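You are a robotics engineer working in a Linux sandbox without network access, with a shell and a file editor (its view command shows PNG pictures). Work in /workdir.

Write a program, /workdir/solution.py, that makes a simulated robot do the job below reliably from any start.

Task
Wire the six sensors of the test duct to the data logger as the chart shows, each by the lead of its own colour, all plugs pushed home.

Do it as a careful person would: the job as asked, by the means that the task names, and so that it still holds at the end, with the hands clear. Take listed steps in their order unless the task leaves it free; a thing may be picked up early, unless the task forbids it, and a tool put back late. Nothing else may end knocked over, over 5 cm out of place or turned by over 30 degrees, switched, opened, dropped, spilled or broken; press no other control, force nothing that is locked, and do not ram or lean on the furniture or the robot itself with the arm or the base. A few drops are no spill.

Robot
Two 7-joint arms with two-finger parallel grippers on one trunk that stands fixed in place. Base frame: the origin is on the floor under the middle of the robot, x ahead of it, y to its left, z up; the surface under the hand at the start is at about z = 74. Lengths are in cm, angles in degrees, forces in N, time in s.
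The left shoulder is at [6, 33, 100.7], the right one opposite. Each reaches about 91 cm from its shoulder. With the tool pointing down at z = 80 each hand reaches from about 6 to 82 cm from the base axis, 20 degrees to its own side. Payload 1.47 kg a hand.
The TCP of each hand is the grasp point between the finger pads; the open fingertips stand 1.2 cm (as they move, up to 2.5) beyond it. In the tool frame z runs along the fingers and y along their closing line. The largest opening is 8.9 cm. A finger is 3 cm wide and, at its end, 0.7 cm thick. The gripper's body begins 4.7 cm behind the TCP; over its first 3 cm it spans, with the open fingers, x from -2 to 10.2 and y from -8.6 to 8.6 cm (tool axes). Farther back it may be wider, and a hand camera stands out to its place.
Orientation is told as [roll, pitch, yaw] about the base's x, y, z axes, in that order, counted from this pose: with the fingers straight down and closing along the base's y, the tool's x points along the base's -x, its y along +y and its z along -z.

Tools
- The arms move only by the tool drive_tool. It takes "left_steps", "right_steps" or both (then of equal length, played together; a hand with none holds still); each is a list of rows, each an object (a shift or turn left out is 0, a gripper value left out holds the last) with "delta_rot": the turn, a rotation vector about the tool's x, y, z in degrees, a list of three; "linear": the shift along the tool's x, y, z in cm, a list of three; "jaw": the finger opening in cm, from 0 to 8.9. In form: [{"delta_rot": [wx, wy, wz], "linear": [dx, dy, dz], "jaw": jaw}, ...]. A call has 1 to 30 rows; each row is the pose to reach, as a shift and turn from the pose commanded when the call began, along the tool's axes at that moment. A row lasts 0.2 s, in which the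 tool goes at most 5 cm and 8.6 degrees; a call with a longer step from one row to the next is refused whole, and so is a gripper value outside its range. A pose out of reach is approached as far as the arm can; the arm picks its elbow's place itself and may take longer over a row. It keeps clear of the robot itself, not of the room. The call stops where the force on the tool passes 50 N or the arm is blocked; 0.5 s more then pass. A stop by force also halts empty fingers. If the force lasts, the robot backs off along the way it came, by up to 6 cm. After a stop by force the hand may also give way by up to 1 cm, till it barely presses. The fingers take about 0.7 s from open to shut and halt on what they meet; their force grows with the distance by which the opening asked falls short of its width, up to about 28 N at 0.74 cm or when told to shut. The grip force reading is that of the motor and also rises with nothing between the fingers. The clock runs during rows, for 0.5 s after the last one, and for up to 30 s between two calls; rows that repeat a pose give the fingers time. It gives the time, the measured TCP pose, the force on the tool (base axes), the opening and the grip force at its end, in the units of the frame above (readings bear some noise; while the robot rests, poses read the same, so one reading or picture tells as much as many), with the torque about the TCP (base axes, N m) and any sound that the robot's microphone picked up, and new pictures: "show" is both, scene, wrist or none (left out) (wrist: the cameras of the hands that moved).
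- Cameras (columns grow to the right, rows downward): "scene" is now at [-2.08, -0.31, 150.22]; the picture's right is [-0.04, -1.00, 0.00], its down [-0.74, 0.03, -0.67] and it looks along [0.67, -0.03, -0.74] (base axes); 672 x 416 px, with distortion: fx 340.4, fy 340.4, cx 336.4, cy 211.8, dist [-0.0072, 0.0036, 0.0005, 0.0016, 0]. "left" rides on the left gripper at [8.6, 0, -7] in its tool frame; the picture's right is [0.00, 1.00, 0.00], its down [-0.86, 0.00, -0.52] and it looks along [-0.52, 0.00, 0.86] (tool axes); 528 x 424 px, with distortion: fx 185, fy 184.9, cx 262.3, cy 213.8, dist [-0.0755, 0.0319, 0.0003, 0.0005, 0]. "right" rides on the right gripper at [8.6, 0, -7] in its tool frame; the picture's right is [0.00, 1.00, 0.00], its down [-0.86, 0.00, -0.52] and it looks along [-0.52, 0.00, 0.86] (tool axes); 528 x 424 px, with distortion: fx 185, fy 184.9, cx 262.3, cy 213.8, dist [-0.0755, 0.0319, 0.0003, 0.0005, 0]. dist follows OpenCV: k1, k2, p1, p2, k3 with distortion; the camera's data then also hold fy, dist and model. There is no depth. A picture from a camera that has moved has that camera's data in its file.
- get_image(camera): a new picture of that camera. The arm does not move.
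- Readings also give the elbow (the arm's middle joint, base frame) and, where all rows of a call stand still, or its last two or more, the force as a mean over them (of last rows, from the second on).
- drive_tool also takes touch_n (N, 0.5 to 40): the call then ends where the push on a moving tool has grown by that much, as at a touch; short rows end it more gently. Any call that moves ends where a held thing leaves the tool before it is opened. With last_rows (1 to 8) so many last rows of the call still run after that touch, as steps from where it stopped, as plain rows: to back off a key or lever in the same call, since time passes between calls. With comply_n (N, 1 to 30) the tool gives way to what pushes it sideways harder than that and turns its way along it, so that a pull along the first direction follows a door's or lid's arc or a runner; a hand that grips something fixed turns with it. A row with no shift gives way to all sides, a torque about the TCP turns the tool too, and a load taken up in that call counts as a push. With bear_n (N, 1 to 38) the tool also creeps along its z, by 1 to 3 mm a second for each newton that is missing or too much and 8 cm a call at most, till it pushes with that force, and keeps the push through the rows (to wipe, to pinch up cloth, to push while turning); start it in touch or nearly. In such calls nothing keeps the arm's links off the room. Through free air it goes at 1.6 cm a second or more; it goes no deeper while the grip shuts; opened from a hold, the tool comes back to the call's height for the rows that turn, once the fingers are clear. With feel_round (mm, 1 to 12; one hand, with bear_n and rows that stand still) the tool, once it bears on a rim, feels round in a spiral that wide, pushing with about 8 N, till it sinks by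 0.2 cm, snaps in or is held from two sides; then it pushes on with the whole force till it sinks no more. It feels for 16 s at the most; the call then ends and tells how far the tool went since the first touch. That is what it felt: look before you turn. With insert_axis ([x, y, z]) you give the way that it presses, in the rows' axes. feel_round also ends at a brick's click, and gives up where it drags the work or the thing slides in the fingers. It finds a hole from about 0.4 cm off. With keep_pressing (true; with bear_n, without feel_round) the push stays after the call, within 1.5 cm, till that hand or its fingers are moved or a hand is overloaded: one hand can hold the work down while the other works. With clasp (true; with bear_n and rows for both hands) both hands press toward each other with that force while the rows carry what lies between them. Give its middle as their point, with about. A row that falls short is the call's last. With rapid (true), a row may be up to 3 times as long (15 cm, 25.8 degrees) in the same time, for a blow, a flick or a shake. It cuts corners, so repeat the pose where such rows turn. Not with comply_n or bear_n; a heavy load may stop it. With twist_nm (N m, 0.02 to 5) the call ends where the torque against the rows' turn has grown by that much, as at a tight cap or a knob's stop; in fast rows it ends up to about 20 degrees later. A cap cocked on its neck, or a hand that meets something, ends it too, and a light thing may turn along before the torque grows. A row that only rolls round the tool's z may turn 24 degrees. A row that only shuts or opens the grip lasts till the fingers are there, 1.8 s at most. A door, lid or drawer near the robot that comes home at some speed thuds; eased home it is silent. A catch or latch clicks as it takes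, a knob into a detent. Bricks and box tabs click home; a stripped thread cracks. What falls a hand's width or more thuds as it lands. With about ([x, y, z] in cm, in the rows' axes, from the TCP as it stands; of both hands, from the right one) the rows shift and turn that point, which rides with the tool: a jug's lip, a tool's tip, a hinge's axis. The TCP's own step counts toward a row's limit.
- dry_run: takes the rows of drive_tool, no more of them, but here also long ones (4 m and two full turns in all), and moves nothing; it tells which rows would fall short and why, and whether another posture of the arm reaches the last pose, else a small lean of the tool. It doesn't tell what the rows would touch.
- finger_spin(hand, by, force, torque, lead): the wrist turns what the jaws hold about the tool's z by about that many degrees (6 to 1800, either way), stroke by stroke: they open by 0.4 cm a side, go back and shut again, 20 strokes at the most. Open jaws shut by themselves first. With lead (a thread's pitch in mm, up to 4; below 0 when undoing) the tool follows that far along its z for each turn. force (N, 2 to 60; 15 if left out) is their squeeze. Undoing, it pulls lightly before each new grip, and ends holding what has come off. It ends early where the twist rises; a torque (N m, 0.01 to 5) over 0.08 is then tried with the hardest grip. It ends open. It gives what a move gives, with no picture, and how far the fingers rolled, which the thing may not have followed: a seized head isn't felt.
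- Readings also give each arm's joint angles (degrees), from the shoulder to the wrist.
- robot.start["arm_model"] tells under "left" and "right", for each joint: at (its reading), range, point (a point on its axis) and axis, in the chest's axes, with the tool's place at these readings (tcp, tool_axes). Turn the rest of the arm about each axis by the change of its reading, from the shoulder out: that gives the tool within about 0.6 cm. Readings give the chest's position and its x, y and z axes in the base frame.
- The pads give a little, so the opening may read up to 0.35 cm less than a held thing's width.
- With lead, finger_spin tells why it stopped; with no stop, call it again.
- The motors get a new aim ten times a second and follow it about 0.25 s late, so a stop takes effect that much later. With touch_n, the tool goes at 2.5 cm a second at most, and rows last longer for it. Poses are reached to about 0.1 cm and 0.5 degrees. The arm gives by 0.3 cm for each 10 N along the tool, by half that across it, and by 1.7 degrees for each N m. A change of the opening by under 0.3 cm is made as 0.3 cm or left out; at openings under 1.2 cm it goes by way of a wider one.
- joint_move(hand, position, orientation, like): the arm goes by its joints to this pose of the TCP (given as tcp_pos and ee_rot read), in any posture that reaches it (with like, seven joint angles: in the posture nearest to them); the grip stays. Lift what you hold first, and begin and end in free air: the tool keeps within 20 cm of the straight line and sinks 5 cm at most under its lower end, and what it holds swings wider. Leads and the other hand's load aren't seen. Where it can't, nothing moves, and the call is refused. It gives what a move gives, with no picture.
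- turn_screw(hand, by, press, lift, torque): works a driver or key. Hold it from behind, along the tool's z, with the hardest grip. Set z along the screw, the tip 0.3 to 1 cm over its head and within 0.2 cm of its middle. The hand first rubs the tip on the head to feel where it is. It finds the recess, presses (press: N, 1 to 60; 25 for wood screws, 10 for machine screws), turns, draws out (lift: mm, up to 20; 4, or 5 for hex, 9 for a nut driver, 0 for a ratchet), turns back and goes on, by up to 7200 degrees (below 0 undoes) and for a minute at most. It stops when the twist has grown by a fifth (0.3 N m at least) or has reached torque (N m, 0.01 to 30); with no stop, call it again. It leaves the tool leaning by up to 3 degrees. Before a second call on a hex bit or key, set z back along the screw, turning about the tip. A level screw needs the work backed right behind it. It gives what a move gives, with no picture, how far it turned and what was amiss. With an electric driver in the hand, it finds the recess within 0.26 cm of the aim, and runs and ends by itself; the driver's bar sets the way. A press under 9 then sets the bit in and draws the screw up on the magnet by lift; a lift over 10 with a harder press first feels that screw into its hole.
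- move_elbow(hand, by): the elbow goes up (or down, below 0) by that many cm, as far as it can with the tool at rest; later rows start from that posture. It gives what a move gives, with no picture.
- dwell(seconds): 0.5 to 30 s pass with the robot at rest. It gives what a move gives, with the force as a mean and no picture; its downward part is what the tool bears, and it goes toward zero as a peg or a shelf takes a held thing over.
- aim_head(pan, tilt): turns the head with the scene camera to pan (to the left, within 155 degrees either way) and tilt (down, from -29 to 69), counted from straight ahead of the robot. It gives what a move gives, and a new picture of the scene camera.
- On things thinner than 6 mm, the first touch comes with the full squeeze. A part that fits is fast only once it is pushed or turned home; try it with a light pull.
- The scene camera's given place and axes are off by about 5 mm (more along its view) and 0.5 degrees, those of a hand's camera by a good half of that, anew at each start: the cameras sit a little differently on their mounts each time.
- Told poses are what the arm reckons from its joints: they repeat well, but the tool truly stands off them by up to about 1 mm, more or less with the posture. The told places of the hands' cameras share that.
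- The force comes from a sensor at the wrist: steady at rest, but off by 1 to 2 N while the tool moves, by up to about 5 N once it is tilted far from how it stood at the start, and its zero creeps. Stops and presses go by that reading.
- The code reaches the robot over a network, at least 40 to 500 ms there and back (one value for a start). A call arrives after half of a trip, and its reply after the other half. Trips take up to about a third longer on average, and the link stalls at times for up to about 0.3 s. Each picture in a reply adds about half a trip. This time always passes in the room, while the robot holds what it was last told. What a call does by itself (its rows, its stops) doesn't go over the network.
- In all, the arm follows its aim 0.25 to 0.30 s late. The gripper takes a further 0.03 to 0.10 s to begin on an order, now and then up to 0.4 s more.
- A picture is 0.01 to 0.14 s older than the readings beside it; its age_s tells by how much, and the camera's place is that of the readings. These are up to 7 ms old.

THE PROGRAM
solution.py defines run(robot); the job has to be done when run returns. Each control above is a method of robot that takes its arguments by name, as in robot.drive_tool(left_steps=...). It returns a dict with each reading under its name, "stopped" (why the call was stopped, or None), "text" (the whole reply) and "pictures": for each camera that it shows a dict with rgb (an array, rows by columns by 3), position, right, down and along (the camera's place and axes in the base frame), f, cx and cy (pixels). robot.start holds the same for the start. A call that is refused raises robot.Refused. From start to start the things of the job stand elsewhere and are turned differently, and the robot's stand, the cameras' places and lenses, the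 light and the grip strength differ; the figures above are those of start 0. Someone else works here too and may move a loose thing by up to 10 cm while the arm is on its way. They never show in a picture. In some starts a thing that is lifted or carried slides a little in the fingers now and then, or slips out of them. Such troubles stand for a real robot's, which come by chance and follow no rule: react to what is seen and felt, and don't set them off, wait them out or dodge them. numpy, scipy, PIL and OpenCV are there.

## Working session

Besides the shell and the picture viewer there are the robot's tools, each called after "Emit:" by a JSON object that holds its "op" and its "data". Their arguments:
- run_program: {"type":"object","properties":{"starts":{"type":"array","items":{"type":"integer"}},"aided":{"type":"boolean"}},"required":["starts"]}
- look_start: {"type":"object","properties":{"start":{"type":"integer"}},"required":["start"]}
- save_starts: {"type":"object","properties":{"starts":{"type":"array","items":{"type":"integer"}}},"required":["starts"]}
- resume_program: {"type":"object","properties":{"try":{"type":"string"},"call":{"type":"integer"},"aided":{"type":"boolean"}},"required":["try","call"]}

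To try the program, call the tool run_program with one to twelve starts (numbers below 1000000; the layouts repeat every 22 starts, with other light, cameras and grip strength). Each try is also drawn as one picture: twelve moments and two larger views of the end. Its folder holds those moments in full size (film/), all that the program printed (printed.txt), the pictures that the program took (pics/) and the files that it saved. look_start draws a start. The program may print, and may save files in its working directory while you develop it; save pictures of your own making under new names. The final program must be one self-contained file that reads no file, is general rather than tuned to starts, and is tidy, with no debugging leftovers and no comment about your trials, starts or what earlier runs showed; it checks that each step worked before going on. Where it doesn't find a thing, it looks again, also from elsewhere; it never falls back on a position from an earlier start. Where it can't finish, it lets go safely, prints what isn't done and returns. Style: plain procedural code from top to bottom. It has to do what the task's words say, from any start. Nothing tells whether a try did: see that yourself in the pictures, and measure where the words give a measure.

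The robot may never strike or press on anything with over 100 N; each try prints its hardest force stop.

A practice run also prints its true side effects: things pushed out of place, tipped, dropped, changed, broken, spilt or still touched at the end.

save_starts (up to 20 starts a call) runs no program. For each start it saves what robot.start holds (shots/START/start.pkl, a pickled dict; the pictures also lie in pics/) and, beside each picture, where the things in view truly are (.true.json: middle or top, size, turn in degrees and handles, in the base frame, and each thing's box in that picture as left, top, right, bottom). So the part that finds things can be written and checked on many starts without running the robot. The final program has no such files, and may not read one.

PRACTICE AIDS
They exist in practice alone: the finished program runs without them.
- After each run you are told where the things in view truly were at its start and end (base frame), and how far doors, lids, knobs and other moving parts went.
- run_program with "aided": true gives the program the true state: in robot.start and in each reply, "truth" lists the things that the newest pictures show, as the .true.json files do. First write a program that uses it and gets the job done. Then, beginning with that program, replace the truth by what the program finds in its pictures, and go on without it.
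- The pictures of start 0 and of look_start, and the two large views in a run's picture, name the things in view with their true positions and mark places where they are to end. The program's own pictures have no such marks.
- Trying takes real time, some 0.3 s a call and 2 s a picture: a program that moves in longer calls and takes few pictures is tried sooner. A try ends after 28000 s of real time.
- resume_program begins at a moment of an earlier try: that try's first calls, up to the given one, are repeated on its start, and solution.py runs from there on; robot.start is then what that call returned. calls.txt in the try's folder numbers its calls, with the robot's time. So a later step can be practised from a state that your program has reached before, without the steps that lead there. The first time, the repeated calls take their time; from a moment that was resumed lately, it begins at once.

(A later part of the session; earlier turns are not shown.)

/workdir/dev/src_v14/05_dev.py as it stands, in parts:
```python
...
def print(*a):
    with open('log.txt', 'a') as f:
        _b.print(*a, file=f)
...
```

Emit:
{"op": "run_program", "data": {"starts": [45,60,63,62,55,65,46,47,48,51,53,57], "aided": true}}

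```text
start 45: the program ran to its end; ended at 620 s after 345 calls; force stops 0; side effects: none; picture: runs/017_start45/film.png
truly, at the start (base frame, cm): red lead middle [52.6, 4.0, 74.3]; red plug middle [54.8, 39.7, 74.7], turned 177.0 degrees; red plug middle [50.5, -31.7, 74.7], turned -4.0 degrees; yellow lead middle [59.9, -4.9, 74.4]; yellow plug middle [60.8, 31.6, 74.7], turned -2.0 degrees; yellow plug middle [54.0, -40.3, 74.7], turned 154.0 degrees; green lead middle [35.8, -9.8, 74.3]; green plug middle [35.1, 27.6, 74.7], turned -179.0 degrees; green plug middle [36.5, -47.1, 74.7], turned 1.0 degrees; blue lead middle [49.4, -9.9, 74.3]; blue plug middle [49.1, 25.9, 74.7], turned 0.0 degrees; blue plug middle [49.7, -45.7, 74.7], turned -120.0 degrees; white lead middle [40.1, 6.1, 74.3]; white plug middle [41.9, 42.6, 74.7], turned -3.0 degrees; white plug middle [38.3, -30.5, 74.7], turned 177.0 degrees; orange lead middle [58.9, -13.9, 74.3]
truly, at the end (base frame, cm): red lead middle [47.6, 5.3, 75.6]; red plug middle [64.5, 20.9, 79.0], turned -88.0 degrees; red plug middle [64.5, -9.0, 79.0], turned -89.0 degrees; yellow lead middle [50.9, 5.4, 75.6]; yellow plug middle [64.4, 29.3, 78.9], turned -85.0 degrees; yellow plug middle [64.5, -15.0, 79.0], turned -90.0 degrees; green lead middle [46.1, -7.4, 76.0]; green plug middle [64.5, 8.3, 79.0], turned -87.0 degrees; green plug middle [64.5, -21.0, 79.0], turned -89.0 degrees; blue lead middle [52.3, -9.3, 76.1]; blue plug middle [64.4, 16.6, 79.0], turned -89.0 degrees; blue plug middle [64.5, -27.0, 79.0], turned -90.0 degrees; white lead middle [47.0, -16.0, 75.7]; white plug middle [64.4, -0.1, 78.9], turned -84.0 degrees; white plug middle [64.4, -33.0, 79.0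], turned 95.0 degrees; orange lead middle [51.6, -16.0, 75.7]
DONE 12 tries 12 gaps [-0.05, -0.1, 0.1, -0.15, -0.1, -0.0, -0.05, -0.1, 0.25, 0.05, -0.0, -0.0]

start 60: the program ran to its end; ended at 647 s after 340 calls; force stops 0; side effects: none; picture: runs/017_start60/film.png
truly, at the start (base frame, cm): red lead middle [56.4, -17.6, 74.6]; red plug middle [61.1, 17.4, 74.7], turned 3.0 degrees; red plug middle [52.7, -52.6, 74.7], turned 179.0 degrees; yellow lead middle [58.2, -3.2, 74.3]; yellow plug middle [56.6, 32.3, 74.7], turned 170.0 degrees; yellow plug middle [60.4, -39.0, 74.7], turned 2.0 degrees; green lead middle [40.6, -16.4, 74.3]; green plug middle [38.1, 20.9, 74.7], turned 4.0 degrees; green plug middle [43.0, -53.7, 74.7], turned -176.0 degrees; blue lead middle [53.7, -11.8, 74.4]; blue plug middle [49.4, 23.5, 74.7], turned 2.0 degrees; blue plug middle [60.1, -47.0, 74.7], turned -175.0 degrees; white lead middle [45.4, -1.7, 74.4]; white plug middle [49.5, 34.6, 74.7], turned -7.0 degrees; white plug middle [39.2, -37.7, 74.7], turned 169.0 degrees; orange lead middle [55.4, -10.8, 74.5]
truly, at the end (base frame, cm): red lead middle [55.6, -9.0, 76.4]; red plug middle [64.4, 15.8, 79.0], turned -81.0 degrees; red plug middle [64.4, -14.1, 79.0], turned -84.0 degrees; yellow lead middle [54.6, -2.3, 76.5]; yellow plug middle [64.4, 24.2, 79.0], turned -89.0 degrees; yellow plug middle [64.3, -20.1, 78.9], turned 96.0 degrees; green lead middle [46.0, -11.8, 76.1]; green plug middle [64.3, 3.3, 79.0], turned 89.0 degrees; green plug middle [64.4, -26.0, 79.0], turned 90.0 degrees; blue lead middle [52.5, -9.1, 75.8]; blue plug middle [64.5, 11.7, 79.0], turned -89.0 degrees; blue plug middle [64.4, -31.9, 79.0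], turned -92.0 degrees; white lead middle [47.2, -20.5, 75.7]; white plug middle [64.5, -5.1, 79.0], turned -89.0 degrees; white plug middle [64.4, -38.0, 79.0], turned -89.0 degrees; orange lead middle [55.9, -13.8, 76.3]
DONE 12 tries 12 gaps [-0.0, -0.05, -0.1, 0.15, 0.1, -0.1, -0.05, -0.05, 0.05, -0.05, -0.05, -0.1]

start 63: the program ran to its end; ended at 451 s after 299 calls; force stops 0; side effects: none; picture: runs/017_start63/film.png
truly, at the start (base frame, cm): red lead middle [41.7, 10.5, 74.4]; red plug middle [36.8, 45.7, 74.7], turned -171.0 degrees; red plug middle [45.7, -24.7, 74.7], turned 1.0 degrees; yellow lead middle [57.4, 6.8, 74.3]; yellow plug middle [56.9, 43.3, 74.7], turned -179.0 degrees; yellow plug middle [58.0, -29.8, 74.7], turned 1.0 degrees; green lead middle [43.2, -9.6, 74.3]; green plug middle [31.1, 25.3, 74.5], turned 22.0 degrees; green plug middle [49.0, -46.4, 74.7], turned -173.0 degrees; blue lead middle [60.0, -0.1, 74.3]; blue plug middle [59.7, 35.7, 74.7], turned 0.0 degrees; blue plug middle [60.3, -35.9, 74.7], turned -6.0 degrees; white lead middle [44.3, -3.5, 74.4]; white plug middle [42.1, 32.3, 74.7], turned 17.0 degrees; white plug middle [42.5, -39.8, 74.7], turned -179.0 degrees; orange lead middle [53.1, 13.7, 74.3]
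truly, at the end (base frame, cm): red lead middle [46.9, 10.6, 75.9]; red plug middle [64.5, 25.9, 79.0], turned 89.0 degrees; red plug middle [64.5, -4.0, 79.0], turned -90.0 degrees; yellow lead middle [50.6, 9.1, 75.6]; yellow plug middle [64.4, 34.3, 79.0], turned -89.0 degrees; yellow plug middle [64.5, -10.0, 79.0], turned -89.0 degrees; green lead middle [46.3, -1.6, 76.0]; green plug middle [64.5, 13.3, 79.0], turned -89.0 degrees; green plug middle [64.5, -16.0, 79.0], turned -90.0 degrees; blue lead middle [50.1, 0.5, 75.7]; blue plug middle [64.3, 21.7, 79.0], turned -85.0 degrees; blue plug middle [64.3, -22.0, 79.0], turned 89.0 degrees; white lead middle [47.5, -8.7, 75.8]; white plug middle [64.5, 4.9, 79.0], turned -88.0 degrees; white plug middle [64.5, -28.0, 79.0], turned -92.0 degrees; orange lead middle [48.9, -9.7, 75.7]
DONE 12 tries 12 gaps [-0.0, -0.05, -0.0, -0.1, -0.05, -0.1, 0.1, 0.05, 0.05, -0.05, 0.1, -0.05]

start 62: the program ran to its end; ended at 502 s after 302 calls; force stops 0; side effects: none; picture: runs/017_start62/film.png
truly, at the start (base frame, cm): red lead middle [44.3, -12.2, 74.4]; red plug middle [45.6, 23.2, 74.7], turned 0.0 degrees; red plug middle [44.0, -47.7, 74.7], turned -180.0 degrees; yellow lead middle [58.5, -21.1, 74.4]; yellow plug middle [47.7, 13.0, 74.7], turned 38.0 degrees; yellow plug middle [63.1, -57.3, 74.7], turned -173.0 degrees; green lead middle [34.7, -5.2, 74.3]; green plug middle [34.5, 32.2, 74.7], turned -179.0 degrees; green plug middle [35.0, -42.5, 74.7], turned 0.0 degrees; blue lead middle [45.0, -4.0, 74.4]; blue plug middle [42.0, 31.1, 74.7], turned 177.0 degrees; blue plug middle [47.8, -39.0, 74.7], turned 8.0 degrees; white lead middle [38.1, -12.5, 74.3]; white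 plug middle [37.8, 24.0, 74.7], turned 1.0 degrees; white plug middle [38.5, -49.1, 74.7], turned -179.0 degrees; orange lead middle [53.5, -1.1, 74.3]
truly, at the end (base frame, cm): red lead middle [48.9, -8.4, 76.0]; red plug middle [64.4, 10.9, 79.0], turned -87.0 degrees; red plug middle [64.4, -19.0, 79.0], turned -92.0 degrees; yellow lead middle [49.7, -5.1, 75.9]; yellow plug middle [64.4, 19.3, 79.0], turned -86.0 degrees; yellow plug middle [64.4, -25.0, 79.0], turned -93.0 degrees; green lead middle [46.1, -14.9, 75.9]; green plug middle [64.4, -1.7, 79.0], turned -89.0 degrees; green plug middle [64.4, -31.0, 78.9], turned 162.0 degrees; blue lead middle [49.5, -13.2, 76.0]; blue plug middle [64.4, 6.7, 79.0], turned 89.0 degrees; blue plug middle [64.5, -37.0, 79.0], turned 91.0 degrees; white lead middle [46.9, -26.2, 75.9]; white plug middle [64.4, -10.1, 79.0], turned -89.0 degrees; white plug middle [64.5, -43.0, 79.0], turned -114.0 degrees; orange lead middle [50.2, -23.3, 76.0]
DONE 12 tries 12 gaps [0.05, -0.05, 0.05, 0.05, 0.05, -0.0, -0.0, -0.1, -0.05, -0.05, 0.05, -0.1]

start 55: the program ran to its end; ended at 630 s after 326 calls; force stops 0; side effects: none; picture: runs/017_start55/film.png
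truly, at the start (base frame, cm): red lead middle [50.9, -29.2, 74.3]; red plug middle [51.8, 6.6, 74.7], turned 177.0 degrees; red plug middle [51.2, -65.0, 74.7], turned 0.0 degrees; yellow lead middle [60.2, -18.5, 74.4]; yellow plug middle [56.9, 17.7, 74.7], turned 3.0 degrees; yellow plug middle [60.6, -54.8, 74.7], turned 174.0 degrees; green lead middle [34.9, -24.5, 74.3]; green plug middle [34.4, 12.9, 74.7], turned -179.0 degrees; green plug middle [35.5, -61.8, 74.7], turned 1.0 degrees; blue lead middle [52.1, -14.6, 74.4]; blue plug middle [49.3, 19.8, 74.7], turned 169.0 degrees; blue plug middle [54.7, -49.5, 74.7], turned 5.0 degrees; white lead middle [42.0, -9.1, 74.3]; white plug middle [41.6, 27.5, 74.7], turned 1.0 degrees; white plug middle [42.4, -45.6, 74.7], turned -179.0 degrees; orange lead middle [60.3, -19.1, 74.3]
truly, at the end (base frame, cm): red lead middle [47.4, -11.3, 75.8]; red plug middle [64.4, 5.9, 79.0], turned -88.0 degrees; red plug middle [64.4, -24.0, 79.0], turned -92.0 degrees; yellow lead middle [49.6, -9.6, 75.7]; yellow plug middle [64.4, 14.3, 79.0], turned -87.0 degrees; yellow plug middle [64.5, -30.0, 79.0], turned -90.0 degrees; green lead middle [46.1, -21.7, 76.1]; green plug middle [64.3, -6.7, 79.0], turned 85.0 degrees; green plug middle [64.5, -36.0, 79.0], turned -89.0 degrees; blue lead middle [49.8, -19.1, 75.8]; blue plug middle [64.3, 1.7, 79.0], turned 90.0 degrees; blue plug middle [64.5, -42.0, 79.0], turned 91.0 degrees; white lead middle [47.1, -31.0, 75.8]; white plug middle [64.5, -15.1, 79.0], turned -89.0 degrees; white plug middle [64.4, -48.0, 79.0], turned -91.0 degrees; orange lead middle [56.8, -27.6, 75.8]
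DONE 12 tries 12 gaps [0.05, -0.05, 0.1, -0.15, 0.1, -0.2, 0.1, -0.2, -0.05, -0.05, -0.1, -0.2]

start 65: the program ran to its end; ended at 567 s after 305 calls; force stops 0; side effects: none; picture: runs/017_start65/film.png
truly, at the start (base frame, cm): red lead middle [49.8, -0.9, 74.4]; red plug middle [50.6, 34.6, 74.7], turned -2.0 degrees; red plug middle [50.0, -36.4, 74.7], turned -173.0 degrees; yellow lead middle [66.5, -5.6, 74.5]; yellow plug middle [58.8, 29.8, 74.7], turned 23.0 degrees; yellow plug middle [69.1, -42.1, 74.7], turned -176.0 degrees; green lead middle [51.1, 9.3, 74.4]; green plug middle [56.6, 46.2, 74.7], turned 176.0 degrees; green plug middle [47.7, -27.3, 74.7], turned 9.0 degrees; blue lead middle [54.1, 0.0, 74.4]; blue plug middle [53.8, 35.7, 74.7], turned -170.0 degrees; blue plug middle [54.7, -35.8, 74.7], turned 3.0 degrees; white lead middle [49.3, -9.7, 74.4]; white plug middle [45.0, 26.4, 74.7], turned -175.0 degrees; white plug middle [54.9, -45.8, 74.7], turned 6.0 degrees; orange lead middle [63.3, 0.1, 74.3]
truly, at the end (base frame, cm): red lead middle [52.9, 8.1, 75.9]; red plug middle [69.3, 25.9, 79.0], turned -88.0 degrees; red plug middle [69.5, -4.0, 79.0], turned -91.0 degrees; yellow lead middle [53.6, 11.3, 75.8]; yellow plug middle [69.4, 34.3, 79.0], turned -89.0 degrees; yellow plug middle [69.4, -10.0, 79.0], turned -90.0 degrees; green lead middle [52.1, 1.4, 75.9]; green plug middle [69.4, 13.3, 79.0], turned 86.0 degrees; green plug middle [69.5, -16.0, 79.0], turned 90.0 degrees; blue lead middle [54.3, -0.9, 75.8]; blue plug middle [69.4, 21.7, 79.0], turned -88.0 degrees; blue plug middle [69.5, -22.0, 79.0], turned -89.0 degrees; white lead middle [52.5, -9.0, 75.9]; white plug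 middle [69.4, 4.9, 79.0], turned 89.0 degrees; white plug middle [69.5, -28.0, 79.0], turned 93.0 degrees; orange lead middle [59.1, -6.9, 76.3]
DONE 12 tries 13 gaps [0.15, -0.0, 0.15, 0.05, 0.1, -0.1, 0.1, -0.05, 0.05, 0.05, -0.0, -0.0]

start 46: the program ran to its end; ended at 558 s after 345 calls; force stops 0; side effects: none; picture: runs/017_start46/film.png
truly, at the start (base frame, cm): red lead middle [48.3, 2.9, 74.3]; red plug middle [46.5, 38.7, 74.7], turned -177.0 degrees; red plug middle [50.2, -32.8, 74.7], turned 3.0 degrees; yellow lead middle [61.0, 3.6, 74.4]; yellow plug middle [54.3, 38.9, 74.7], turned 10.0 degrees; yellow plug middle [68.2, -31.7, 74.7], turned -178.0 degrees; green lead middle [41.0, -7.1, 74.3]; green plug middle [42.1, 30.3, 74.7], turned 178.0 degrees; green plug middle [39.9, -44.5, 74.7], turned -2.0 degrees; blue lead middle [67.4, -6.6, 74.4]; blue plug middle [68.5, 28.8, 74.7], turned -2.0 degrees; blue plug middle [64.6, -41.7, 74.7], turned -175.0 degrees; white lead middle [50.4, -7.2, 74.3]; white plug middle [54.8, 28.3, 74.7], turned 157.0 degrees; white plug middle [52.2, -43.7, 74.7], turned 4.0 degrees; orange lead middle [60.9, -7.9, 74.3]
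truly, at the end (base frame, cm): red lead middle [51.9, 5.9, 75.8]; red plug middle [69.4, 20.9, 78.9], turned -78.0 degrees; red plug middle [69.4, -9.0, 78.9], turned -97.0 degrees; yellow lead middle [54.4, 5.5, 75.7]; yellow plug middle [69.5, 29.3, 79.0], turned -89.0 degrees; yellow plug middle [69.4, -15.0, 79.0], turned -91.0 degrees; green lead middle [51.2, -5.0, 75.9]; green plug middle [69.5, 8.3, 78.9], turned -84.0 degrees; green plug middle [69.4, -21.0, 78.9], turned -96.0 degrees; blue lead middle [54.6, -6.6, 75.7]; blue plug middle [69.4, 16.6, 79.0], turned -79.0 degrees; blue plug middle [69.5, -27.0, 79.0], turned -92.0 degrees; white lead middle [52.2, -14.8, 75.8]; white plug middle [69.4, -0.1, 79.0], turned 87.0 degrees; white plug middle [69.4, -33.0, 79.0], turned 91.0 degrees; orange lead middle [55.1, -14.2, 75.4]
DONE 12 tries 13 gaps [0.2, -0.0, -0.0, -0.05, -0.0, -0.0, 0.1, -0.1, 0.05, 0.05, 0.1, -0.05]

start 47: the program ran to its end; ended at 461 s after 297 calls; force stops 0; side effects: none; picture: runs/017_start47/film.png
truly, at the start (base frame, cm): red lead middle [54.5, 6.1, 74.5]; red plug middle [48.7, 41.2, 74.7], turned 6.0 degrees; red plug middle [55.6, -29.0, 74.7], turned 172.0 degrees; yellow lead middle [65.1, 4.8, 74.3]; yellow plug middle [62.5, 41.3, 74.7], turned -176.0 degrees; yellow plug middle [67.8, -31.7, 74.7], turned 4.0 degrees; green lead middle [46.9, -7.9, 74.4]; green plug middle [48.1, 28.8, 74.7], turned -11.0 degrees; green plug middle [45.8, -44.8, 74.7], turned 178.0 degrees; blue lead middle [52.5, -4.4, 74.3]; blue plug middle [51.2, 30.9, 74.7], turned 17.0 degrees; blue plug middle [50.0, -40.1, 74.7], turned 174.0 degrees; white lead middle [47.8, 11.5, 74.6]; white plug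 middle [54.0, 46.9, 74.7], turned 161.0 degrees; white plug middle [44.4, -24.4, 74.7], turned 2.0 degrees; orange lead middle [58.2, -0.7, 74.3]
truly, at the end (base frame, cm): red lead middle [56.5, 5.9, 76.7]; red plug middle [69.4, 25.9, 79.0], turned -88.0 degrees; red plug middle [69.4, -4.0, 79.0], turned -91.0 degrees; yellow lead middle [55.0, 10.1, 75.8]; yellow plug middle [69.4, 34.3, 79.0], turned -90.0 degrees; yellow plug middle [69.4, -10.0, 78.9], turned -95.0 degrees; green lead middle [51.3, -2.8, 75.8]; green plug middle [69.4, 13.3, 79.0], turned -88.0 degrees; green plug middle [69.4, -16.0, 79.0], turned -92.0 degrees; blue lead middle [54.4, 0.2, 75.8]; blue plug middle [69.5, 21.7, 79.0], turned -86.0 degrees; blue plug middle [69.5, -22.0, 79.0], turned -91.0 degrees; white lead middle [53.8, -6.7, 76.4]; white plug middle [69.3, 4.9, 79.0], turned 91.0 degrees; white plug middle [69.5, -28.0, 79.0], turned 91.0 degrees; orange lead middle [53.3, -12.5, 75.7]
DONE 12 tries 12 gaps [-0.0, -0.1, 0.05, 0.05, 0.1, -0.0, -0.0, -0.1, 0.05, -0.05, 0.1, 0.1]

start 48: the program ran to its end; ended at 625 s after 381 calls; force stops 1, the hardest at 50 N; side effects: none; picture: runs/017_start48/film.png
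truly, at the start (base frame, cm): red lead middle [50.4, 0.1, 74.3]; red plug middle [50.0, 35.9, 74.7], turned -175.0 degrees; red plug middle [50.4, -35.7, 74.7], turned 0.0 degrees; yellow lead middle [57.1, 9.0, 74.4]; yellow plug middle [52.8, 45.3, 74.7], turned -173.0 degrees; yellow plug middle [67.6, -25.0, 74.7], turned 38.0 degrees; green lead middle [47.1, -8.7, 74.5]; green plug middle [41.1, 27.6, 74.7], turned 7.0 degrees; green plug middle [50.5, -45.3, 74.7], turned -173.0 degrees; blue lead middle [53.5, -4.9, 74.3]; blue plug middle [48.9, 30.4, 74.7], turned 14.0 degrees; blue plug middle [54.2, -40.6, 74.7], turned -179.0 degrees; white lead middle [46.4, 5.0, 74.3]; white plug middle [46.2, 41.1, 74.7], turned 0.0 degrees; white plug middle [45.4, -30.9, 74.7], turned -174.0 degrees; orange lead middle [62.0, -0.4, 74.3]
truly, at the end (base frame, cm): red lead middle [52.6, 7.7, 75.9]; red plug middle [69.4, 25.9, 79.0], turned -70.0 degrees; red plug middle [69.5, -4.0, 79.0], turned -91.0 degrees; yellow lead middle [53.9, 11.3, 75.7]; yellow plug middle [69.5, 34.3, 79.0], turned -88.0 degrees; yellow plug middle [69.4, -10.0, 78.9], turned 95.0 degrees; green lead middle [52.0, -5.2, 75.8]; green plug middle [69.4, 13.3, 78.9], turned 84.0 degrees; green plug middle [69.4, -16.0, 78.9], turned 97.0 degrees; blue lead middle [55.1, -2.2, 75.9]; blue plug middle [69.5, 21.7, 79.0], turned -91.0 degrees; blue plug middle [69.5, -22.0, 79.0], turned -89.0 degrees; white lead middle [52.3, -8.8, 75.8]; white plug middle [69.4, 4.9, 79.0], turned -88.0 degrees; white plug middle [69.5, -28.0, 79.0], turned -94.0 degrees; orange lead middle [54.2, -12.8, 75.6]
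DONE 12 tries 15 gaps [-0.05, -0.0, -0.1, 0.05, 0.1, 0.2, -0.1, -0.1, 0.05, 0.05, 0.1, -0.05]

start 51: the program ran to its end; ended at 623 s after 345 calls; force stops 0; side effects: none; picture: runs/017_start51/film.png
truly, at the start (base frame, cm): red lead middle [57.7, -27.3, 74.4]; red plug middle [58.1, 8.3, 74.7], turned -3.0 degrees; red plug middle [58.6, -63.0, 74.7], turned -178.0 degrees; yellow lead middle [57.7, -2.0, 74.4]; yellow plug middle [50.6, 33.7, 74.7], turned 9.0 degrees; yellow plug middle [64.7, -37.9, 74.7], turned -169.0 degrees; green lead middle [49.7, -25.2, 74.3]; green plug middle [51.9, 12.2, 74.7], turned 177.0 degrees; green plug middle [47.6, -62.5, 74.7], turned -3.0 degrees; blue lead middle [64.3, -12.6, 74.3]; blue plug middle [61.8, 23.1, 74.7], turned 3.0 degrees; blue plug middle [66.8, -48.3, 74.7], turned 2.0 degrees; white lead middle [46.2, -8.5, 74.3]; white plug middle [48.2, 28.0, 74.7], turned -3.0 degrees; white plug middle [44.2, -45.0, 74.7], turned 177.0 degrees; orange lead middle [55.4, -13.3, 74.4]
truly, at the end (base frame, cm): red lead middle [58.3, -13.4, 76.2]; red plug middle [69.5, 10.9, 79.0], turned -87.0 degrees; red plug middle [69.4, -19.0, 79.0], turned -87.0 degrees; yellow lead middle [54.2, -1.1, 75.6]; yellow plug middle [69.5, 19.3, 79.0], turned -89.0 degrees; yellow plug middle [69.4, -25.0, 78.9], turned -98.0 degrees; green lead middle [51.2, -17.7, 75.8]; green plug middle [69.3, -1.7, 79.0], turned -90.0 degrees; green plug middle [69.5, -31.0, 79.0], turned -92.0 degrees; blue lead middle [56.8, -15.5, 75.6]; blue plug middle [69.5, 6.7, 79.0], turned -89.0 degrees; blue plug middle [69.5, -37.0, 79.0], turned -92.0 degrees; white lead middle [52.1, -24.7, 75.8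]; white plug middle [69.4, -10.1, 79.0], turned -91.0 degrees; white plug middle [69.4, -43.0, 79.0], turned -93.0 degrees; orange lead middle [56.6, -21.7, 76.0]
DONE 12 tries 13 gaps [-0.0, -0.0, -0.05, 0.15, -0.0, -0.1, -0.0, -0.0, 0.1, 0.05, -0.0, -0.1]

start 53: the program ran to its end; ended at 563 s after 343 calls; force stops 0; side effects: none; picture: runs/017_start53/film.png
truly, at the start (base frame, cm): red lead middle [57.3, -24.3, 74.3]; red plug middle [58.6, 11.4, 74.7], turned 178.0 degrees; red plug middle [56.0, -60.1, 74.7], turned -2.0 degrees; yellow lead middle [61.6, -20.9, 74.3]; yellow plug middle [62.7, 15.6, 74.7], turned 178.0 degrees; yellow plug middle [60.5, -57.5, 74.7], turned -2.0 degrees; green lead middle [36.2, -21.4, 74.3]; green plug middle [37.2, 15.9, 74.7], turned 179.0 degrees; green plug middle [35.3, -58.8, 74.7], turned -2.0 degrees; blue lead middle [54.5, -4.8, 74.5]; blue plug middle [49.9, 30.3, 74.7], turned 5.0 degrees; blue plug middle [58.3, -40.0, 74.7], turned -170.0 degrees; white lead middle [41.7, -10.4, 74.3]; white plug middle [41.8, 26.2, 74.7], turned 0.0 degrees; white plug middle [41.7, -47.0, 74.7], turned 180.0 degrees; orange lead middle [55.0, -2.0, 74.3]
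truly, at the end (base frame, cm): red lead middle [47.4, -5.7, 75.6]; red plug middle [64.3, 10.9, 79.0], turned -85.0 degrees; red plug middle [64.5, -19.0, 79.0], turned 92.0 degrees; yellow lead middle [50.6, -4.1, 75.5]; yellow plug middle [64.4, 19.3, 79.0], turned 88.0 degrees; yellow plug middle [64.4, -25.0, 79.0], turned 90.0 degrees; green lead middle [46.4, -13.5, 75.9]; green plug middle [64.5, -1.7, 79.0], turned 7.0 degrees; green plug middle [64.5, -31.0, 79.0], turned -92.0 degrees; blue lead middle [50.9, -11.2, 75.7]; blue plug middle [64.4, 6.7, 79.0], turned -87.0 degrees; blue plug middle [64.3, -36.9, 79.0], turned -96.0 degrees; white lead middle [47.0, -25.7, 75.8]; white plug middle [64.4, -10.1, 79.0], turned -88.0 degrees; white plug middle [64.5, -43.0, 79.0], turned -91.0 degrees; orange lead middle [50.9, -22.8, 76.6]
DONE 12 tries 12 gaps [0.1, -0.0, 0.05, -0.0, -0.0, -0.1, -0.0, 0.05, 0.05, -0.05, -0.05, 0.1]

start 57: the program ran to its end; ended at 545 s after 341 calls; force stops 0; side effects: none; picture: runs/017_start57/film.png
truly, at the start (base frame, cm): red lead middle [59.6, -20.7, 74.4]; red plug middle [65.9, 14.3, 74.7], turned 161.0 degrees; red plug middle [56.4, -56.2, 74.7], turned -1.0 degrees; yellow lead middle [61.1, -0.5, 74.3]; yellow plug middle [59.3, 35.7, 74.7], turned -177.0 degrees; yellow plug middle [63.4, -36.8, 74.7], turned -2.0 degrees; green lead middle [44.7, 2.1, 74.3]; green plug middle [45.5, 39.5, 74.7], turned 179.0 degrees; green plug middle [44.1, -35.3, 74.7], turned -1.0 degrees; blue lead middle [56.6, -11.3, 74.3]; blue plug middle [52.8, 24.2, 74.7], turned -172.0 degrees; blue plug middle [62.5, -46.5, 74.7], turned 9.0 degrees; white lead middle [52.0, -18.4, 74.3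]; white plug middle [51.1, 18.1, 74.7], turned 3.0 degrees; white plug middle [52.0, -55.0, 74.7], turned -180.0 degrees; orange lead middle [64.7, -9.7, 74.3]
truly, at the end (base frame, cm): red lead middle [55.3, -6.3, 76.2]; red plug middle [69.4, 15.9, 79.0], turned 89.0 degrees; red plug middle [69.5, -14.0, 79.0], turned 91.0 degrees; yellow lead middle [54.9, 3.2, 75.6]; yellow plug middle [69.5, 24.3, 79.0], turned -88.0 degrees; yellow plug middle [69.4, -20.0, 79.0], turned -94.0 degrees; green lead middle [51.2, -9.8, 75.9]; green plug middle [69.4, 3.3, 79.0], turned -90.0 degrees; green plug middle [69.5, -26.0, 79.0], turned -91.0 degrees; blue lead middle [54.5, -10.3, 75.9]; blue plug middle [69.4, 11.7, 79.1], turned -97.0 degrees; blue plug middle [69.4, -32.0, 79.0], turned -93.0 degrees; white lead middle [52.1, -20.5, 75.8]; white plug middle [69.5, -5.1, 79.0], turned -89.0 degrees; white plug middle [69.3, -38.0, 79.0], turned -93.0 degrees; orange lead middle [59.0, -18.7, 76.0]
DONE 12 tries 12 gaps [0.1, -0.1, -0.0, 0.15, -0.0, -0.1, -0.1, -0.0, -0.05, 0.15, 0.05, -0.1]
```

```bash
cd /workdir; cp -r src dev/src_v15; python3 dev/log2.py 017_start{45,60,63,62,55,65,46,47,48,51,53,57} | cut -c1-230; grep -n -B7 -A3 "force on the tool passe" runs/017_start48/log.txt | cut -c1-200
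```

```text
017_start45
  36 yellow0 #11: rake G pr OK
  85 orange6 #16: G t0.22 pr OK
  221 red8 #32: G.38 tow.15 p0.04/0.71 G.29 tug.21 p0.76/0 nudge G.35 t0.7 tow.08 p0.05/0.41 G.32 t0.54 pr OK
  340 blue3 #42: G.04 tow.13 p0.48/0.36 G.11 tug.05 p0.09/1.4 G pr OK
017_start60
  37 red2 #11: rake G pr OK
  90 yellow9 #16: rake G.24 tow.02 p0.0/0.4 G pr OK
  236 orange6 #31: G.05 tow.12 p0.35/0.51 G pr OK
  297 orange13 #37: G.25 tow.03 p0.03/0.4 G.23 tug.08 p0.42/1.44 G pr OK
  412 blue3 #49: G.12 tow.0 p0.07/0.36 G pr OK
  466 white12 #55: G.02 t0.21 pr OK
017_start63
  33 greenedge #11: tow.0 p0.05/0.31
  55 blue11 #13: GNone tow.12 p0.32/0.0 tug.04 p0.0/1.5 G pr OK
  194 orange6 #31: G w1.5 pr OK
017_start62
  70 orange13 #15: G.35 tow.0 p0.03/0.32 G pr OK
  150 yellow0 #25: G.32 tow.23 p0.51/0.36 G pr OK
  198 yellow9 #31: tow.08 p0.02/0.4 G pr OK
  245 red2 #36: G t0.21 pr OK
  342 white12 #48: G w1.52 pr OK
  407 green10 #56: G w1.52 pr OK
017_start55
  38 orange6 #11: rake G.37 tow.11 p-0.01/0.32 G.28 t0.37 pr OK
  160 yellow9 #22: rake G pr OK
  210 blue11 #27: G.36 tow.01 p0.04/0.36 G pr OK
  297 red2 #37: G.33 tow.22 p0.35/0.59 G.26 tug.15 p0.05/1.37 G.21 pr OK
017_start65
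  140 yellow9 #23: tow.06 p0.08/0.33 G pr OK
  262 blue3 #36: G t0.48 tow.0 p0.06/0.35 G pr OK
  320 blue11 #42: G STOP(the held thing left the too)
017_start46
  34 greenedge #11: tow.0 p0.01/0.34
  52 blue3 #13: rake G.33 tow.17 p0.46/0.23 G.25 t0.26 pr OK
  118 yellow9 #20: rake G.17 tow.15 p0.36/0.34 G pr OK
  215 orange6 #31: G STOP(the held thing left the too)
  272 orange6 #41: G.04 tow.08 p0.05/0.42 G pr OK
  406 red2 #59: G pr pr OK
017_start47
  36 yellow9 #11: rake G pr OK
  137 orange6 #24: G.07 tow.19 p0.04/0.36 G pr OK
  186 blue3 #30: G.21 tow.11 p0.04/0.4 G pr OK
017_start48
  34 yellow9 #11: tow.0 p0.04/0.35 G pr OK
  110 orange13 #20: G pr
  251 red8 #38: G.16 tow.21 p0.46/0.35 G.02 t0.32 tug.03 p0.05/1.41 G t0.21 pr OK
  322 blue3 #46: G pr STOP(the force on the tool passe)
  475 green10 #64: G pr pr pr OK
  543 blue11 #72: G STOP(the held thing left the too)
017_start51
  39 yellow9 #11: G.28 tow.04 p0.15/0.4 G pr OK
  91 blue11 #17: rake G pr OK
  204 red2 #30: G.20 tow.25 p0.83/0 tug.05 p0.11/1.4 G pr OK
  338 green5 #44: G.04 tow.04 p0.13/0.4 G pr OK
  497 white7 #62: G pr
017_start53
  35 blue11 #11: G.22 tow.09 p0.03/0.4 G.28 tug.2 p0.43/1.41 G pr OK
  226 orange13 #35: G.12 tow.02 p0.03/0.4 G pr OK
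  397 yellow0 #57: rake tow.04 p0.04/0.4 G pr OK
  463 yellow9 #63: tow.04 p-0.01/0.15 rake G.31 tow.0 p0.03/0.35 G pr OK
017_start57
  32 red2 #11: G.13 tow.12 p0.36/0.35 G.17 tug.08 p0.07/1.43 G.14 t0.42 pr OK
  109 yellow9 #19: G.08 tow.14 p0.42/0.35 G pr OK
  188 blue11 #29: G.17 tow.0 p-0.01/0.35 G pr OK
  343 blue3 #51: G.08 tug.17 p0.06/0.59 STOP(the held thing left the too) G.05 tug.06 p0.04/1.41 G pr OK
  409 white7 #59: G.25 tow.05 p0.06/0.35 G pr OK
343-  push [-2.28 16.74  7.27] [-31.    5.5  11.3] False
344-    348.5 l 69.66 21.73 81.13 0 0 -5 err -1.29 -0.04 0.05 2.1 F [-33.7, 5.8, 11.7] w 1.41 j [-30, 58, 60, 84, -55, 66, -141] 
345-  push [-2.14 16.75  7.2 ] [-33.7   5.8  11.7] False
346-    349.7 l 69.91 21.73 81.13 0 0 -5 err -1.34 -0.04 -0.04 2.4 F [-36.5, 5.8, 10.9] w 1.41 j [-29, 59, 59, 83, -54, 66, -141] 
347-  push [-1.94 16.75  7.11] [-36.5   5.8  10.9] False
348-    351.0 l 70.16 21.73 81.13 0 0 -5 err -1.40 -0.05 -0.11 2.4 F [-36.5, 6.3, 10.9] w 1.41 j [-29, 59, 59, 82, -54, 67, -141] 
349-  push [-1.75 16.74  7.04] [-36.5   6.3  10.9] False
350:    352.4 l 70.41 21.73 81.13 0 0 -5 err -1.55 -0.05 -0.21 1.3 F [-3.7, 0.6, 2.3] w 1.41 j [-30, 58, 59, 84, -55, 65, -140] stopped in row 3 (left hand): the force on the tool passed its limit at 
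351-    355.3 l 63.58 21.65 80.92 1 0 -4 err 0.08 -0.03 -0.06 0.1 F [0.0, -0.4, -0.4] w 1.41 j [-37, 52, 62, 99, -55, 60, -136]  stops so far: 1, the hardest at 50 N
352-    359.5 l 48.35 27.13 78.59 96 0 -5 err -0.00 -0.04 -0.02 0.2 F [0.2, -0.4, 0.0] w 1.41 j [-48, 22, 58, 134, -38, 41, -46]  stops so far: 1, the hardest at 50 N
353-    361.8 l 48.34 27.30 76.60 96 0 -5 err -0.01 0.02 0.42 0.1 F [-0.1, -0.3, 0.9] w 1.41 j [-47, 26, 55, 134, -42, 40, -43] stopped in row 7 (left hand): the force on the tool changed by as much a
```

```bash
cd /workdir && for a in "48 322" "48 110" "51 497"; do set -- $a; awk -v n="^NEXT $2 " '$0~n{f=1;print;next} /^NEXT/{f=0} f' runs/017_start$1/log.txt | grep -v "^    \|pic " | cut -c1-150; done; grep "^NEXT" runs/017_start48/log.txt | cut -c1-60
```

```text
NEXT 322 blue 3 [48.4 27.8 95. ] 1.37 6
  locate blue [([48.28, 27.43, 96.5], np.float64(1.93))]
  locate blue [([48.3, 27.61, 96.5], np.float64(1.82))]
  grasp [48.34 27.3  76.6  96.5   0.   -5.  ] beside 0.0
  touched 0.09 crowded False
  width 1.41 [ 0.5 -0.7  0.1]
  face 0.12 [-0.6 -0.4  0.3] True
  probe [-0.02  0.  ] 0.26 [-13.5   2.    5.8]
  push [-2.4  16.76  7.27] [-23.1   3.7   8.9] False
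  push [-2.36 16.72  7.27] [-27.4   5.   10.2] False
  push [-2.28 16.74  7.27] [-31.    5.5  11.3] False
  push [-2.14 16.75  7.2 ] [-33.7   5.8  11.7] False
  push [-1.94 16.75  7.11] [-36.5   5.8  10.9] False
  push [-1.75 16.74  7.04] [-36.5   6.3  10.9] False
  posture left [-100.1, 58.2, 105.7, 98.8, -55.8, 98.4, -98.9] None
  check blue 3 -0.25 0.29
  check blue 3 -0.3 0.28
NEXT 110 orange 13 [  58.9  -37.3 -119.5] 1.3 10
  locate orange [([59.48, -37.57, -122.5], np.float64(1.78))]
  locate orange [([59.44, -37.65, -122.5], np.float64(1.79))]
  grasp [  59.61  -37.38   76.6  -122.5     0.     -5.  ] beside 0.0
  touched 0.03 crowded False
  width 1.41 [ 0.  -0.1 -0.1]
  face 0.22 [-0.5  0.  -2. ] True
  probe [0.05 0.  ] 0.19 [-14.6  -1.7  -1.8]
  push [ -2.5  -38.81   6.9 ] [-27.4  -3.2   3. ] False
  push [ -2.4  -38.84   6.91] [-34.1  -2.8   4.5] False
  push [ -2.31 -38.84   6.92] [-37.7  -2.8   4.8] False
  push [ -2.01 -38.83   6.82] [-35.   -4.1   2.8] False
  push [ -1.86 -38.83   6.79] [-38.5  -3.3   3.9] False
  push [ -1.6  -38.83   6.76] [-38.6  -2.9   2.9] False
  push [ -1.52 -38.81   6.76] [-42.9  -3.5   4.3] False
  check orange 13 -0.3 0.25
  check orange 13 -0.25 0.22
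NEXT 497 white 7 [46.2 20.2 81.5] 1.56 1
  locate white [([47.29, 20.11, 83.5], np.float64(1.93))]
  locate white [([47.33, 20.13, 83.5], np.float64(1.87))]
  grasp [47.3  19.82 76.52 83.5   0.   -5.  ] beside 0.0
  touched 0.1 crowded False
  width 1.4 [ 0.3  0.5 -0.2]
  face 0.26 [ 0.4 -1.1 -2.6] True
  probe [-0.02  0.  ] 0.16 [-9.1  2.6 -2.9]
  push [-2.46  0.7   6.94] [-20.    8.5  -0.5] False
  push [-2.41  0.71  6.96] [-24.1  10.5   0.5] False
  push [-2.34  0.72  6.97] [-28.7  13.1   1.6] False
  push [-2.27  0.72  6.97] [-32.6  15.1   2.2] False
  push [-2.07  0.71  6.99] [-35.1  16.2   2.6] False
  push [-2.    0.72  6.98] [-37.7  17.1   3. ] False
  push [-1.79  0.69  6.93] [-43.3  20.2   3.8] False
  check white 7 -0.4 0.27
  check white 7 -0.3 0.28
NEXT 34 yellow 9 [ 66.6 -24.5 -52.5] 1.33 12
NEXT 79 orange 6 [64.8 36.6 83.5] 1.29 11
NEXT 110 orange 13 [  58.9  -37.3 -119.5] 1.3 10
NEXT 164 yellow 0 [52.6 46.1 95. ] 1.35 10
NEXT 193 orange 13 [ 62.  -40.6 -54. ] 1.28 9
NEXT 222 red 2 [50.2 35.7 88.5] 1.23 8
NEXT 251 red 8 [ 49.7 -35.  -85. ] 1.42 7
NEXT 322 blue 3 [48.4 27.8 95. ] 1.37 6
NEXT 379 white 12 [ 43.3 -30.5 -86.5] 1.67 6
NEXT 409 white 7 [46.3 33.4 86.5] 1.55 5
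NEXT 441 green 5 [41.8 27.4 96.5] 1.35 4
NEXT 475 green 10 [ 50.5 -46.3 -62. ] 1.45 3
NEXT 512 blue 3 [48.3 27.3 91.5] 1.36 2
NEXT 543 blue 11 [ 51.9 -39.2 -72. ] 1.35 1
NEXT 567 blue 11 [ 51.4 -38.8 -75. ] 1.43 1
```

```bash
cd /workdir && cat > dev/t_push.py <<'E'
import re,glob,sys,numpy as np
rows=[]
for run in sorted(sum((glob.glob('/workdir/runs/%s*'%a) for a in sys.argv[1:]),[])):
    t=open(run+'/log.txt').read(); line=[]
    for b in re.split(r'(?m)^(?=NEXT)',t)[1:]:
        if '  face' not in b: continue
        b=b.split('  check')[0]
        face=float(re.search(r'face (\S+)',b).group(1))
        pr=[(float(m.group(1)),float(m.group(2))) for m in re.finditer(r'probe \[.*?\] (\S+) \[ *(\S+)',b)]
        pu=[(float(m.group(1)),float(m.group(2))) for m in re.finditer(r'push \[ *(\S+) .*?\] \[ *(\S+)',b)]
        ok='seated' in b
        fmax=max([-f for _,f in pr+pu] or [0])
        rows.append((ok,face,pr[-1][0] if pr else 9,pr[-1][1] if pr else 9,fmax,len(pr)))
        line.append(('%d'%fmax if ok else 'X%d'%fmax)+('*%d'%len(pr) if len(pr)>1 else ''))
    print(run.split('/')[-1],' '.join(line))
R=np.array(rows); np.set_printoptions(suppress=True,precision=2,linewidth=150)
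ok=R[R[:,0]==1]; print(len(ok)); print(np.percentile(ok[:,1:],[0,2,10,50,90,98,100],axis=0)); print(R[R[:,0]==0])
E
python3 dev/t_push.py 013 015 017
```

```text
013_start1 8 11 17 9 11 8 13 17 13 10 19
013_start11 10 21 15 10 8 13 19 16 19 14 10 20
013_start12 11 15 13 11 16 11 19 10 17 13 19 11
013_start13 20 15 9 21 16 12 18 19 9 29 19 18
013_start15 19 13 9 19 16 15 18 14 19 14 15 12
013_start16 11 17 19 29 18 19 9 20 15 11 21 15
013_start17 13 10 17 18 19 12 12 20 19 10 15 11
013_start4 13 19 8 18 11 X41*3 11 25 12 11 15 20 12
013_start6 10 16 9 19 8 17 16 11 11 12 12 12
013_start7 19 12 16 17 9 16 17 12 16 13 13 12
013_start8 20 16 11 9 16 13 9 15 9 9 13 8
013_start9 18 13 15 12 17 18 15 16 11 11 17 18
015_start22 11 18 12 21 9 9 15 19 18 10 8 16
015_start23 17 17 16 12 12 15 15 10 14 13 12
015_start27 18 8 16 14 9 18 11 11 19 17 16 11
015_start28 17 17 11 11 10 9 19 30 15 13 14 21
015_start30 13 13 20 16 17 13 10 9 20 9 17 17
015_start32 11 14 13 10 9 15 21 15 12 10 10 10
015_start33 20 14 9 9 10 11 10 27 16 8 13 14
015_start34 11 11 9 12 9 11 14 10 15 19 10 13
015_start38 22 12 21 11 9 16 20 17 12 10 19 12
015_start40 9 15 19 18 20 14 13 14 14 9 13 18
015_start41 9 13 17 12 17 19 13 16 20 11 12
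015_start43 9 15 12 16 14 20 19 21 13 9 15 16
017_start45 18 12 14 14 10 15 27 14 12 10 22 19
017_start46 10 14 16 19 12 11 20 10 31*2 16 8 13
017_start47 14 16 20 18 9 20 9 18 12 9 16 11
017_start48 20 18 X42 14 21 10 14 X36 16 9 20 24*3 19 16
017_start51 14 15 8 10 12 14 16 15 12 15 11 X43 9
017_start53 12 12 14 9 10 11 14 8 14 21 19 9
017_start55 15 9 12 17 13 12 9 18 11 16 9 15
017_start57 9 8 10 8 15 20 11 11 30 9 15 18
017_start60 20 13 9 15 31 21 9 12 19 16 10 21
017_start62 16 22 14 11 18 12 10 9 8 11 12 17
017_start63 12 13 11 11 8 12 13 18 16 14 18 20
017_start65 11 14 11 18 12 9 11 14 14 20 19 19
429
[[ -0.25   0.11 -13.9    8.2    1.  ]
 [ -0.01   0.18 -12.94   8.8    1.  ]
 [  0.09   0.21 -11.6    9.4    1.  ]
 [  0.22   0.31  -9.6   14.2    1.  ]
 [  0.4    0.41  -7.6   20.1    1.  ]
 [  0.49   0.47  -6.76  24.96   1.  ]
 [  0.76   0.53  -6.2   31.4    3.  ]]
[[  0.    -0.03   0.32 -10.4   41.4    3.  ]
 [  0.     0.22   0.19 -14.6   42.9    1.  ]
 [  0.     0.12   0.26 -13.5   36.5    1.  ]
 [  0.     0.26   0.16  -9.1   43.3    1.  ]]
```

```bash
cd /workdir && cat runs/017_*/log.txt | grep "^  check" | awk '{print $NF, $2, $3, $4}' | sort -n | head -14; echo; cat runs/017_*/log.txt | grep "^NEXT" | awk '{print $(NF-1), $3,$4}' | sort -n | head -12; echo; cat runs/017_*/log.txt | grep "^chart\|^rough" | cut -c1-200; cat runs/017_*/log.txt | grep "^calibrated" | awk '{print $NF}' | sort -n | tail -3; grep -h "Refused\|keeps its\|Not done\|fell short" runs/017_*/log.txt | head
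```

```text
0.22 blue 11 -0.25
0.22 orange 13 -0.25
0.25 blue 11 -0.25
0.25 orange 13 -0.3
0.26 blue 11 -0.15
0.27 white 7 -0.4
0.28 blue 3 -0.3
0.28 orange 6 -0.2
0.28 white 7 -0.3
0.29 blue 11 -0.25
0.29 blue 3 -0.25
0.3 orange 6 -0.2
1.04 blue 11 -0.2
1.07 green 10 -0.2

0.79 yellow 0
0.94 yellow 9
0.95 red 8
0.95 yellow 9
0.98 yellow 9
1.0 orange 13
1.02 orange 13
1.03 red 2
1.03 yellow 0
1.05 orange 13
1.05 orange 6
1.07 orange 13

rough [64.55 -0.1  74.   -0.5 ] 0.85
chart ['red', 'yellow', 'green', 'blue', 'white', 'orange'] [3 1 6 4 8 7] [0.97 0.97 0.94 0.91 0.93 0.94] [0.15 0.25 0.03 0.12 0.02 0.25]
rough [70.15 -0.9  74.    0.5 ] 0.87
chart ['red', 'yellow', 'green', 'blue', 'white', 'orange'] [3 1 6 4 8 7] [0.95 0.96 0.95 0.91 0.93 0.95] [0.14 0.24 0.07 0.1  0.02 0.25]
rough [70.75  5.7  74.    0.  ] 0.85
chart ['red', 'yellow', 'green', 'blue', 'white', 'orange'] [3 1 6 4 8 7] [0.96 0.96 0.95 0.9  0.94 0.93] [0.16 0.22 0.05 0.12 0.02 0.25]
rough [69.95  5.3  74.    0.5 ] 0.92
chart ['red', 'yellow', 'green', 'blue', 'white', 'orange'] [3 1 6 4 8 7] [0.98 0.97 0.97 0.95 0.96 0.96] [0.13 0.23 0.06 0.13 0.03 0.24]
rough [71.95 -9.9  74.   -1.5 ] 0.86
chart ['red', 'yellow', 'green', 'blue', 'white', 'orange'] [3 1 6 4 8 7] [0.96 0.96 0.96 0.94 0.96 0.95] [0.14 0.23 0.05 0.12 0.03 0.25]
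rough [ 64.15 -10.3   74.    -0.5 ] 0.8
chart ['red', 'yellow', 'green', 'blue', 'white', 'orange'] [3 1 6 4 8 7] [0.97 0.96 0.95 0.94 0.95 0.94] [0.16 0.24 0.05 0.11 0.03 0.24]
rough [ 64.15 -14.3   74.     0.5 ] 0.72
chart ['red', 'yellow', 'green', 'blue', 'white', 'orange'] [3 1 6 4 8 7] [0.98 0.98 0.97 0.93 0.97 0.95] [0.16 0.23 0.06 0.13 0.03 0.25]
rough [68.75 -4.5  74.    0.5 ] 0.8
chart ['red', 'yellow', 'green', 'blue', 'white', 'orange'] [3 1 6 4 8 7] [0.97 0.97 0.94 0.91 0.94 0.93] [0.16 0.25 0.06 0.11 0.03 0.25]
rough [66.15 -5.7  74.    0.5 ] 0.85
chart ['red', 'yellow', 'green', 'blue', 'white', 'orange'] [3 1 6 4 8 7] [0.97 0.97 0.98 0.96 0.97 0.96] [0.13 0.23 0.05 0.11 0.04 0.23]
rough [ 62.55 -10.1   74.     0.5 ] 0.82
chart ['red', 'yellow', 'green', 'blue', 'white', 'orange'] [3 1 6 4 8 7] [0.96 0.98 0.98 0.96 0.98 0.96] [0.13 0.25 0.03 0.13 0.03 0.25]
rough [63.55  5.3  74.    1.5 ] 0.94
chart ['red', 'yellow', 'green', 'blue', 'white', 'orange'] [3 1 6 4 8 7] [0.98 0.98 0.96 0.91 0.96 0.96] [0.15 0.26 0.04 0.1  0.02 0.26]
rough [69.35  5.1  74.    0.5 ] 0.87
chart ['red', 'yellow', 'green', 'blue', 'white', 'orange'] [3 1 6 4 8 7] [0.98 0.98 0.95 0.94 0.97 0.96] [0.16 0.25 0.05 0.11 0.04 0.24]
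0.67
0.84
1.03
```

```bash
cd /workdir && head -50 src/40_chart.py; cat runs/0{1[2-9],0[6-9]}_*/log.txt 2>/dev/null | grep "^chart" | sed 's/.*\] \[\(.*\)\] \[\(.*\)\] \[\(.*\)\]/\1|\3/' | awk -F'|' '{split($2,a," "); print $1, a[3], a[5]}' | sort | uniq -c | sort -k9 | head -30
```

```text
# ---------------------------------------------------------------- reading the chart

GLYPHS = '''
..+##+. .+###+. .+###+. ..####. +#####+ .+###+. +#####+ .+###+.
.+###+. +##+##+ +#####+ .+####. +##+++. +#####+ ++####+ +#####+
.+###+. ##+.+## +#+++#+ .+####. +#+.... +#+.+#+ ...+##+ +#++##+
..+##+. ##+.+## .+..+#+ .+#+##. +#+.... +#+..+. ...+##. +#+.+#+
...##+. ....+## ...+##+ .#++##. +#####. +#+++.. ...+#+. +#####.
...##+. ...+##+ ...###. +#++##. +##+##+ +#####. ...##+. .#####.
...##+. ..+##+. ...+##+ +#..##. ....+## +##+##+ ..+##.. +##+##+
...##+. .+##+.. .+..+#+ ##++##. ....+## +#+.+#+ ..##+.. +#+.+#+
...##+. +##+... +#+.+#+ ######+ ++..+## +#+.+#+ ..##+.. +#+.+#+
...##+. ###.... +#+.+#+ +#####+ ##+.+## +#++##+ .+##... +#+++#+
...##+. ###++++ +#####+ ...+##+ +##+##+ +#####+ .+##... +#####+
...##+. ####### .#####. ....++. .+###+. .+###+. .+#+... .+###+.
'''


def digit_templates():
    """The digits 1 to 8 as the chart prints them, at ten pixels a centimetre."""
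    lines = [line.split() for line in GLYPHS.strip().split('\n')]
    inks = [np.array([['.+#'.index(mark) for mark in line[k]] for line in lines], np.float32) for k in range(CHANNELS)]
    return [cv2.GaussianBlur(np.pad(cv2.resize(ink, (15, 26)), 3), (0, 0), 0.9) for ink in inks]


def name_colours(samples):
    """The names of six colour samples, one of each colour, or None if they aren't that."""
    palest = (chroma(samples) / (samples.max(-1) + 1)).argmin()
    balanced = samples / (samples[palest] + 1)
    hues = hue_of(balanced)
    names = ['white'] * len(samples)
    for k, (name, (low, high)) in zip([k for k in np.argsort(hues) if k != palest], HUES.items()):
        if not low - 8 < hues[k] < high + 8 or chroma(balanced[k]) < 0.2 * balanced[k].max():
            return None
        names[k] = name
    return names


def read_chart(cam, rig):
    """The channel for each colour, from the chart that leans behind the duct; None unless all rows are clear."""
    slope = np.array([np.sin(np.radians(19.6)), 0, np.cos(np.radians(19.6))])
    corner = np.array([19.6, 20, 15.4]) + 26 * slope
    image = rectify(cam, rig_to_base(rig, plane_points(corner, [0, -1, 0], -slope, 46, 32, 0.1)))[0]
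    matches = np.array([cv2.dilate(cv2.matchTemplate(-image.mean(-1), digit, cv2.TM_CCOEFF_NORMED), np.ones((5, 5)))
                        for digit in digit_templates()])
    rows = np.round(38.5 * np.arange(len(COLOURS))).astype(int)
    any_digit = matches.max(0)[:, 320:]
    column_fit = sum(any_digit[row + 20:row + 90] for row in rows)
      1 3 1 6 4 8 7 0.03 0.02
      1 3 1 6 4 8 7 0.04 0.02
      2 3 1 6 4 8 7 0.07 0.02
      3 3 1 6 4 8 7 0.05 0.02
      5 3 1 6 4 8 7 0.06 0.02
      1 3 1 6 4 8 7 0.03 0.03
      1 3 1 6 4 8 7 0.07 0.03
      4 3 1 6 4 8 7 0.06 0.03
      5 3 1 6 4 8 7 0.04 0.03
     10 3 1 6 4 8 7 0.05 0.03
      1 3 1 6 4 8 7 0.03 0.04
      1 3 1 6 4 8 7 0.04 0.04
      2 3 1 6 4 8 7 0.06 0.04
      3 3 1 6 4 8 7 0.05 0.04
      1 3 1 6 4 8 7 0.05 0.05
      3 3 1 6 4 8 7 0.03 0.05
```

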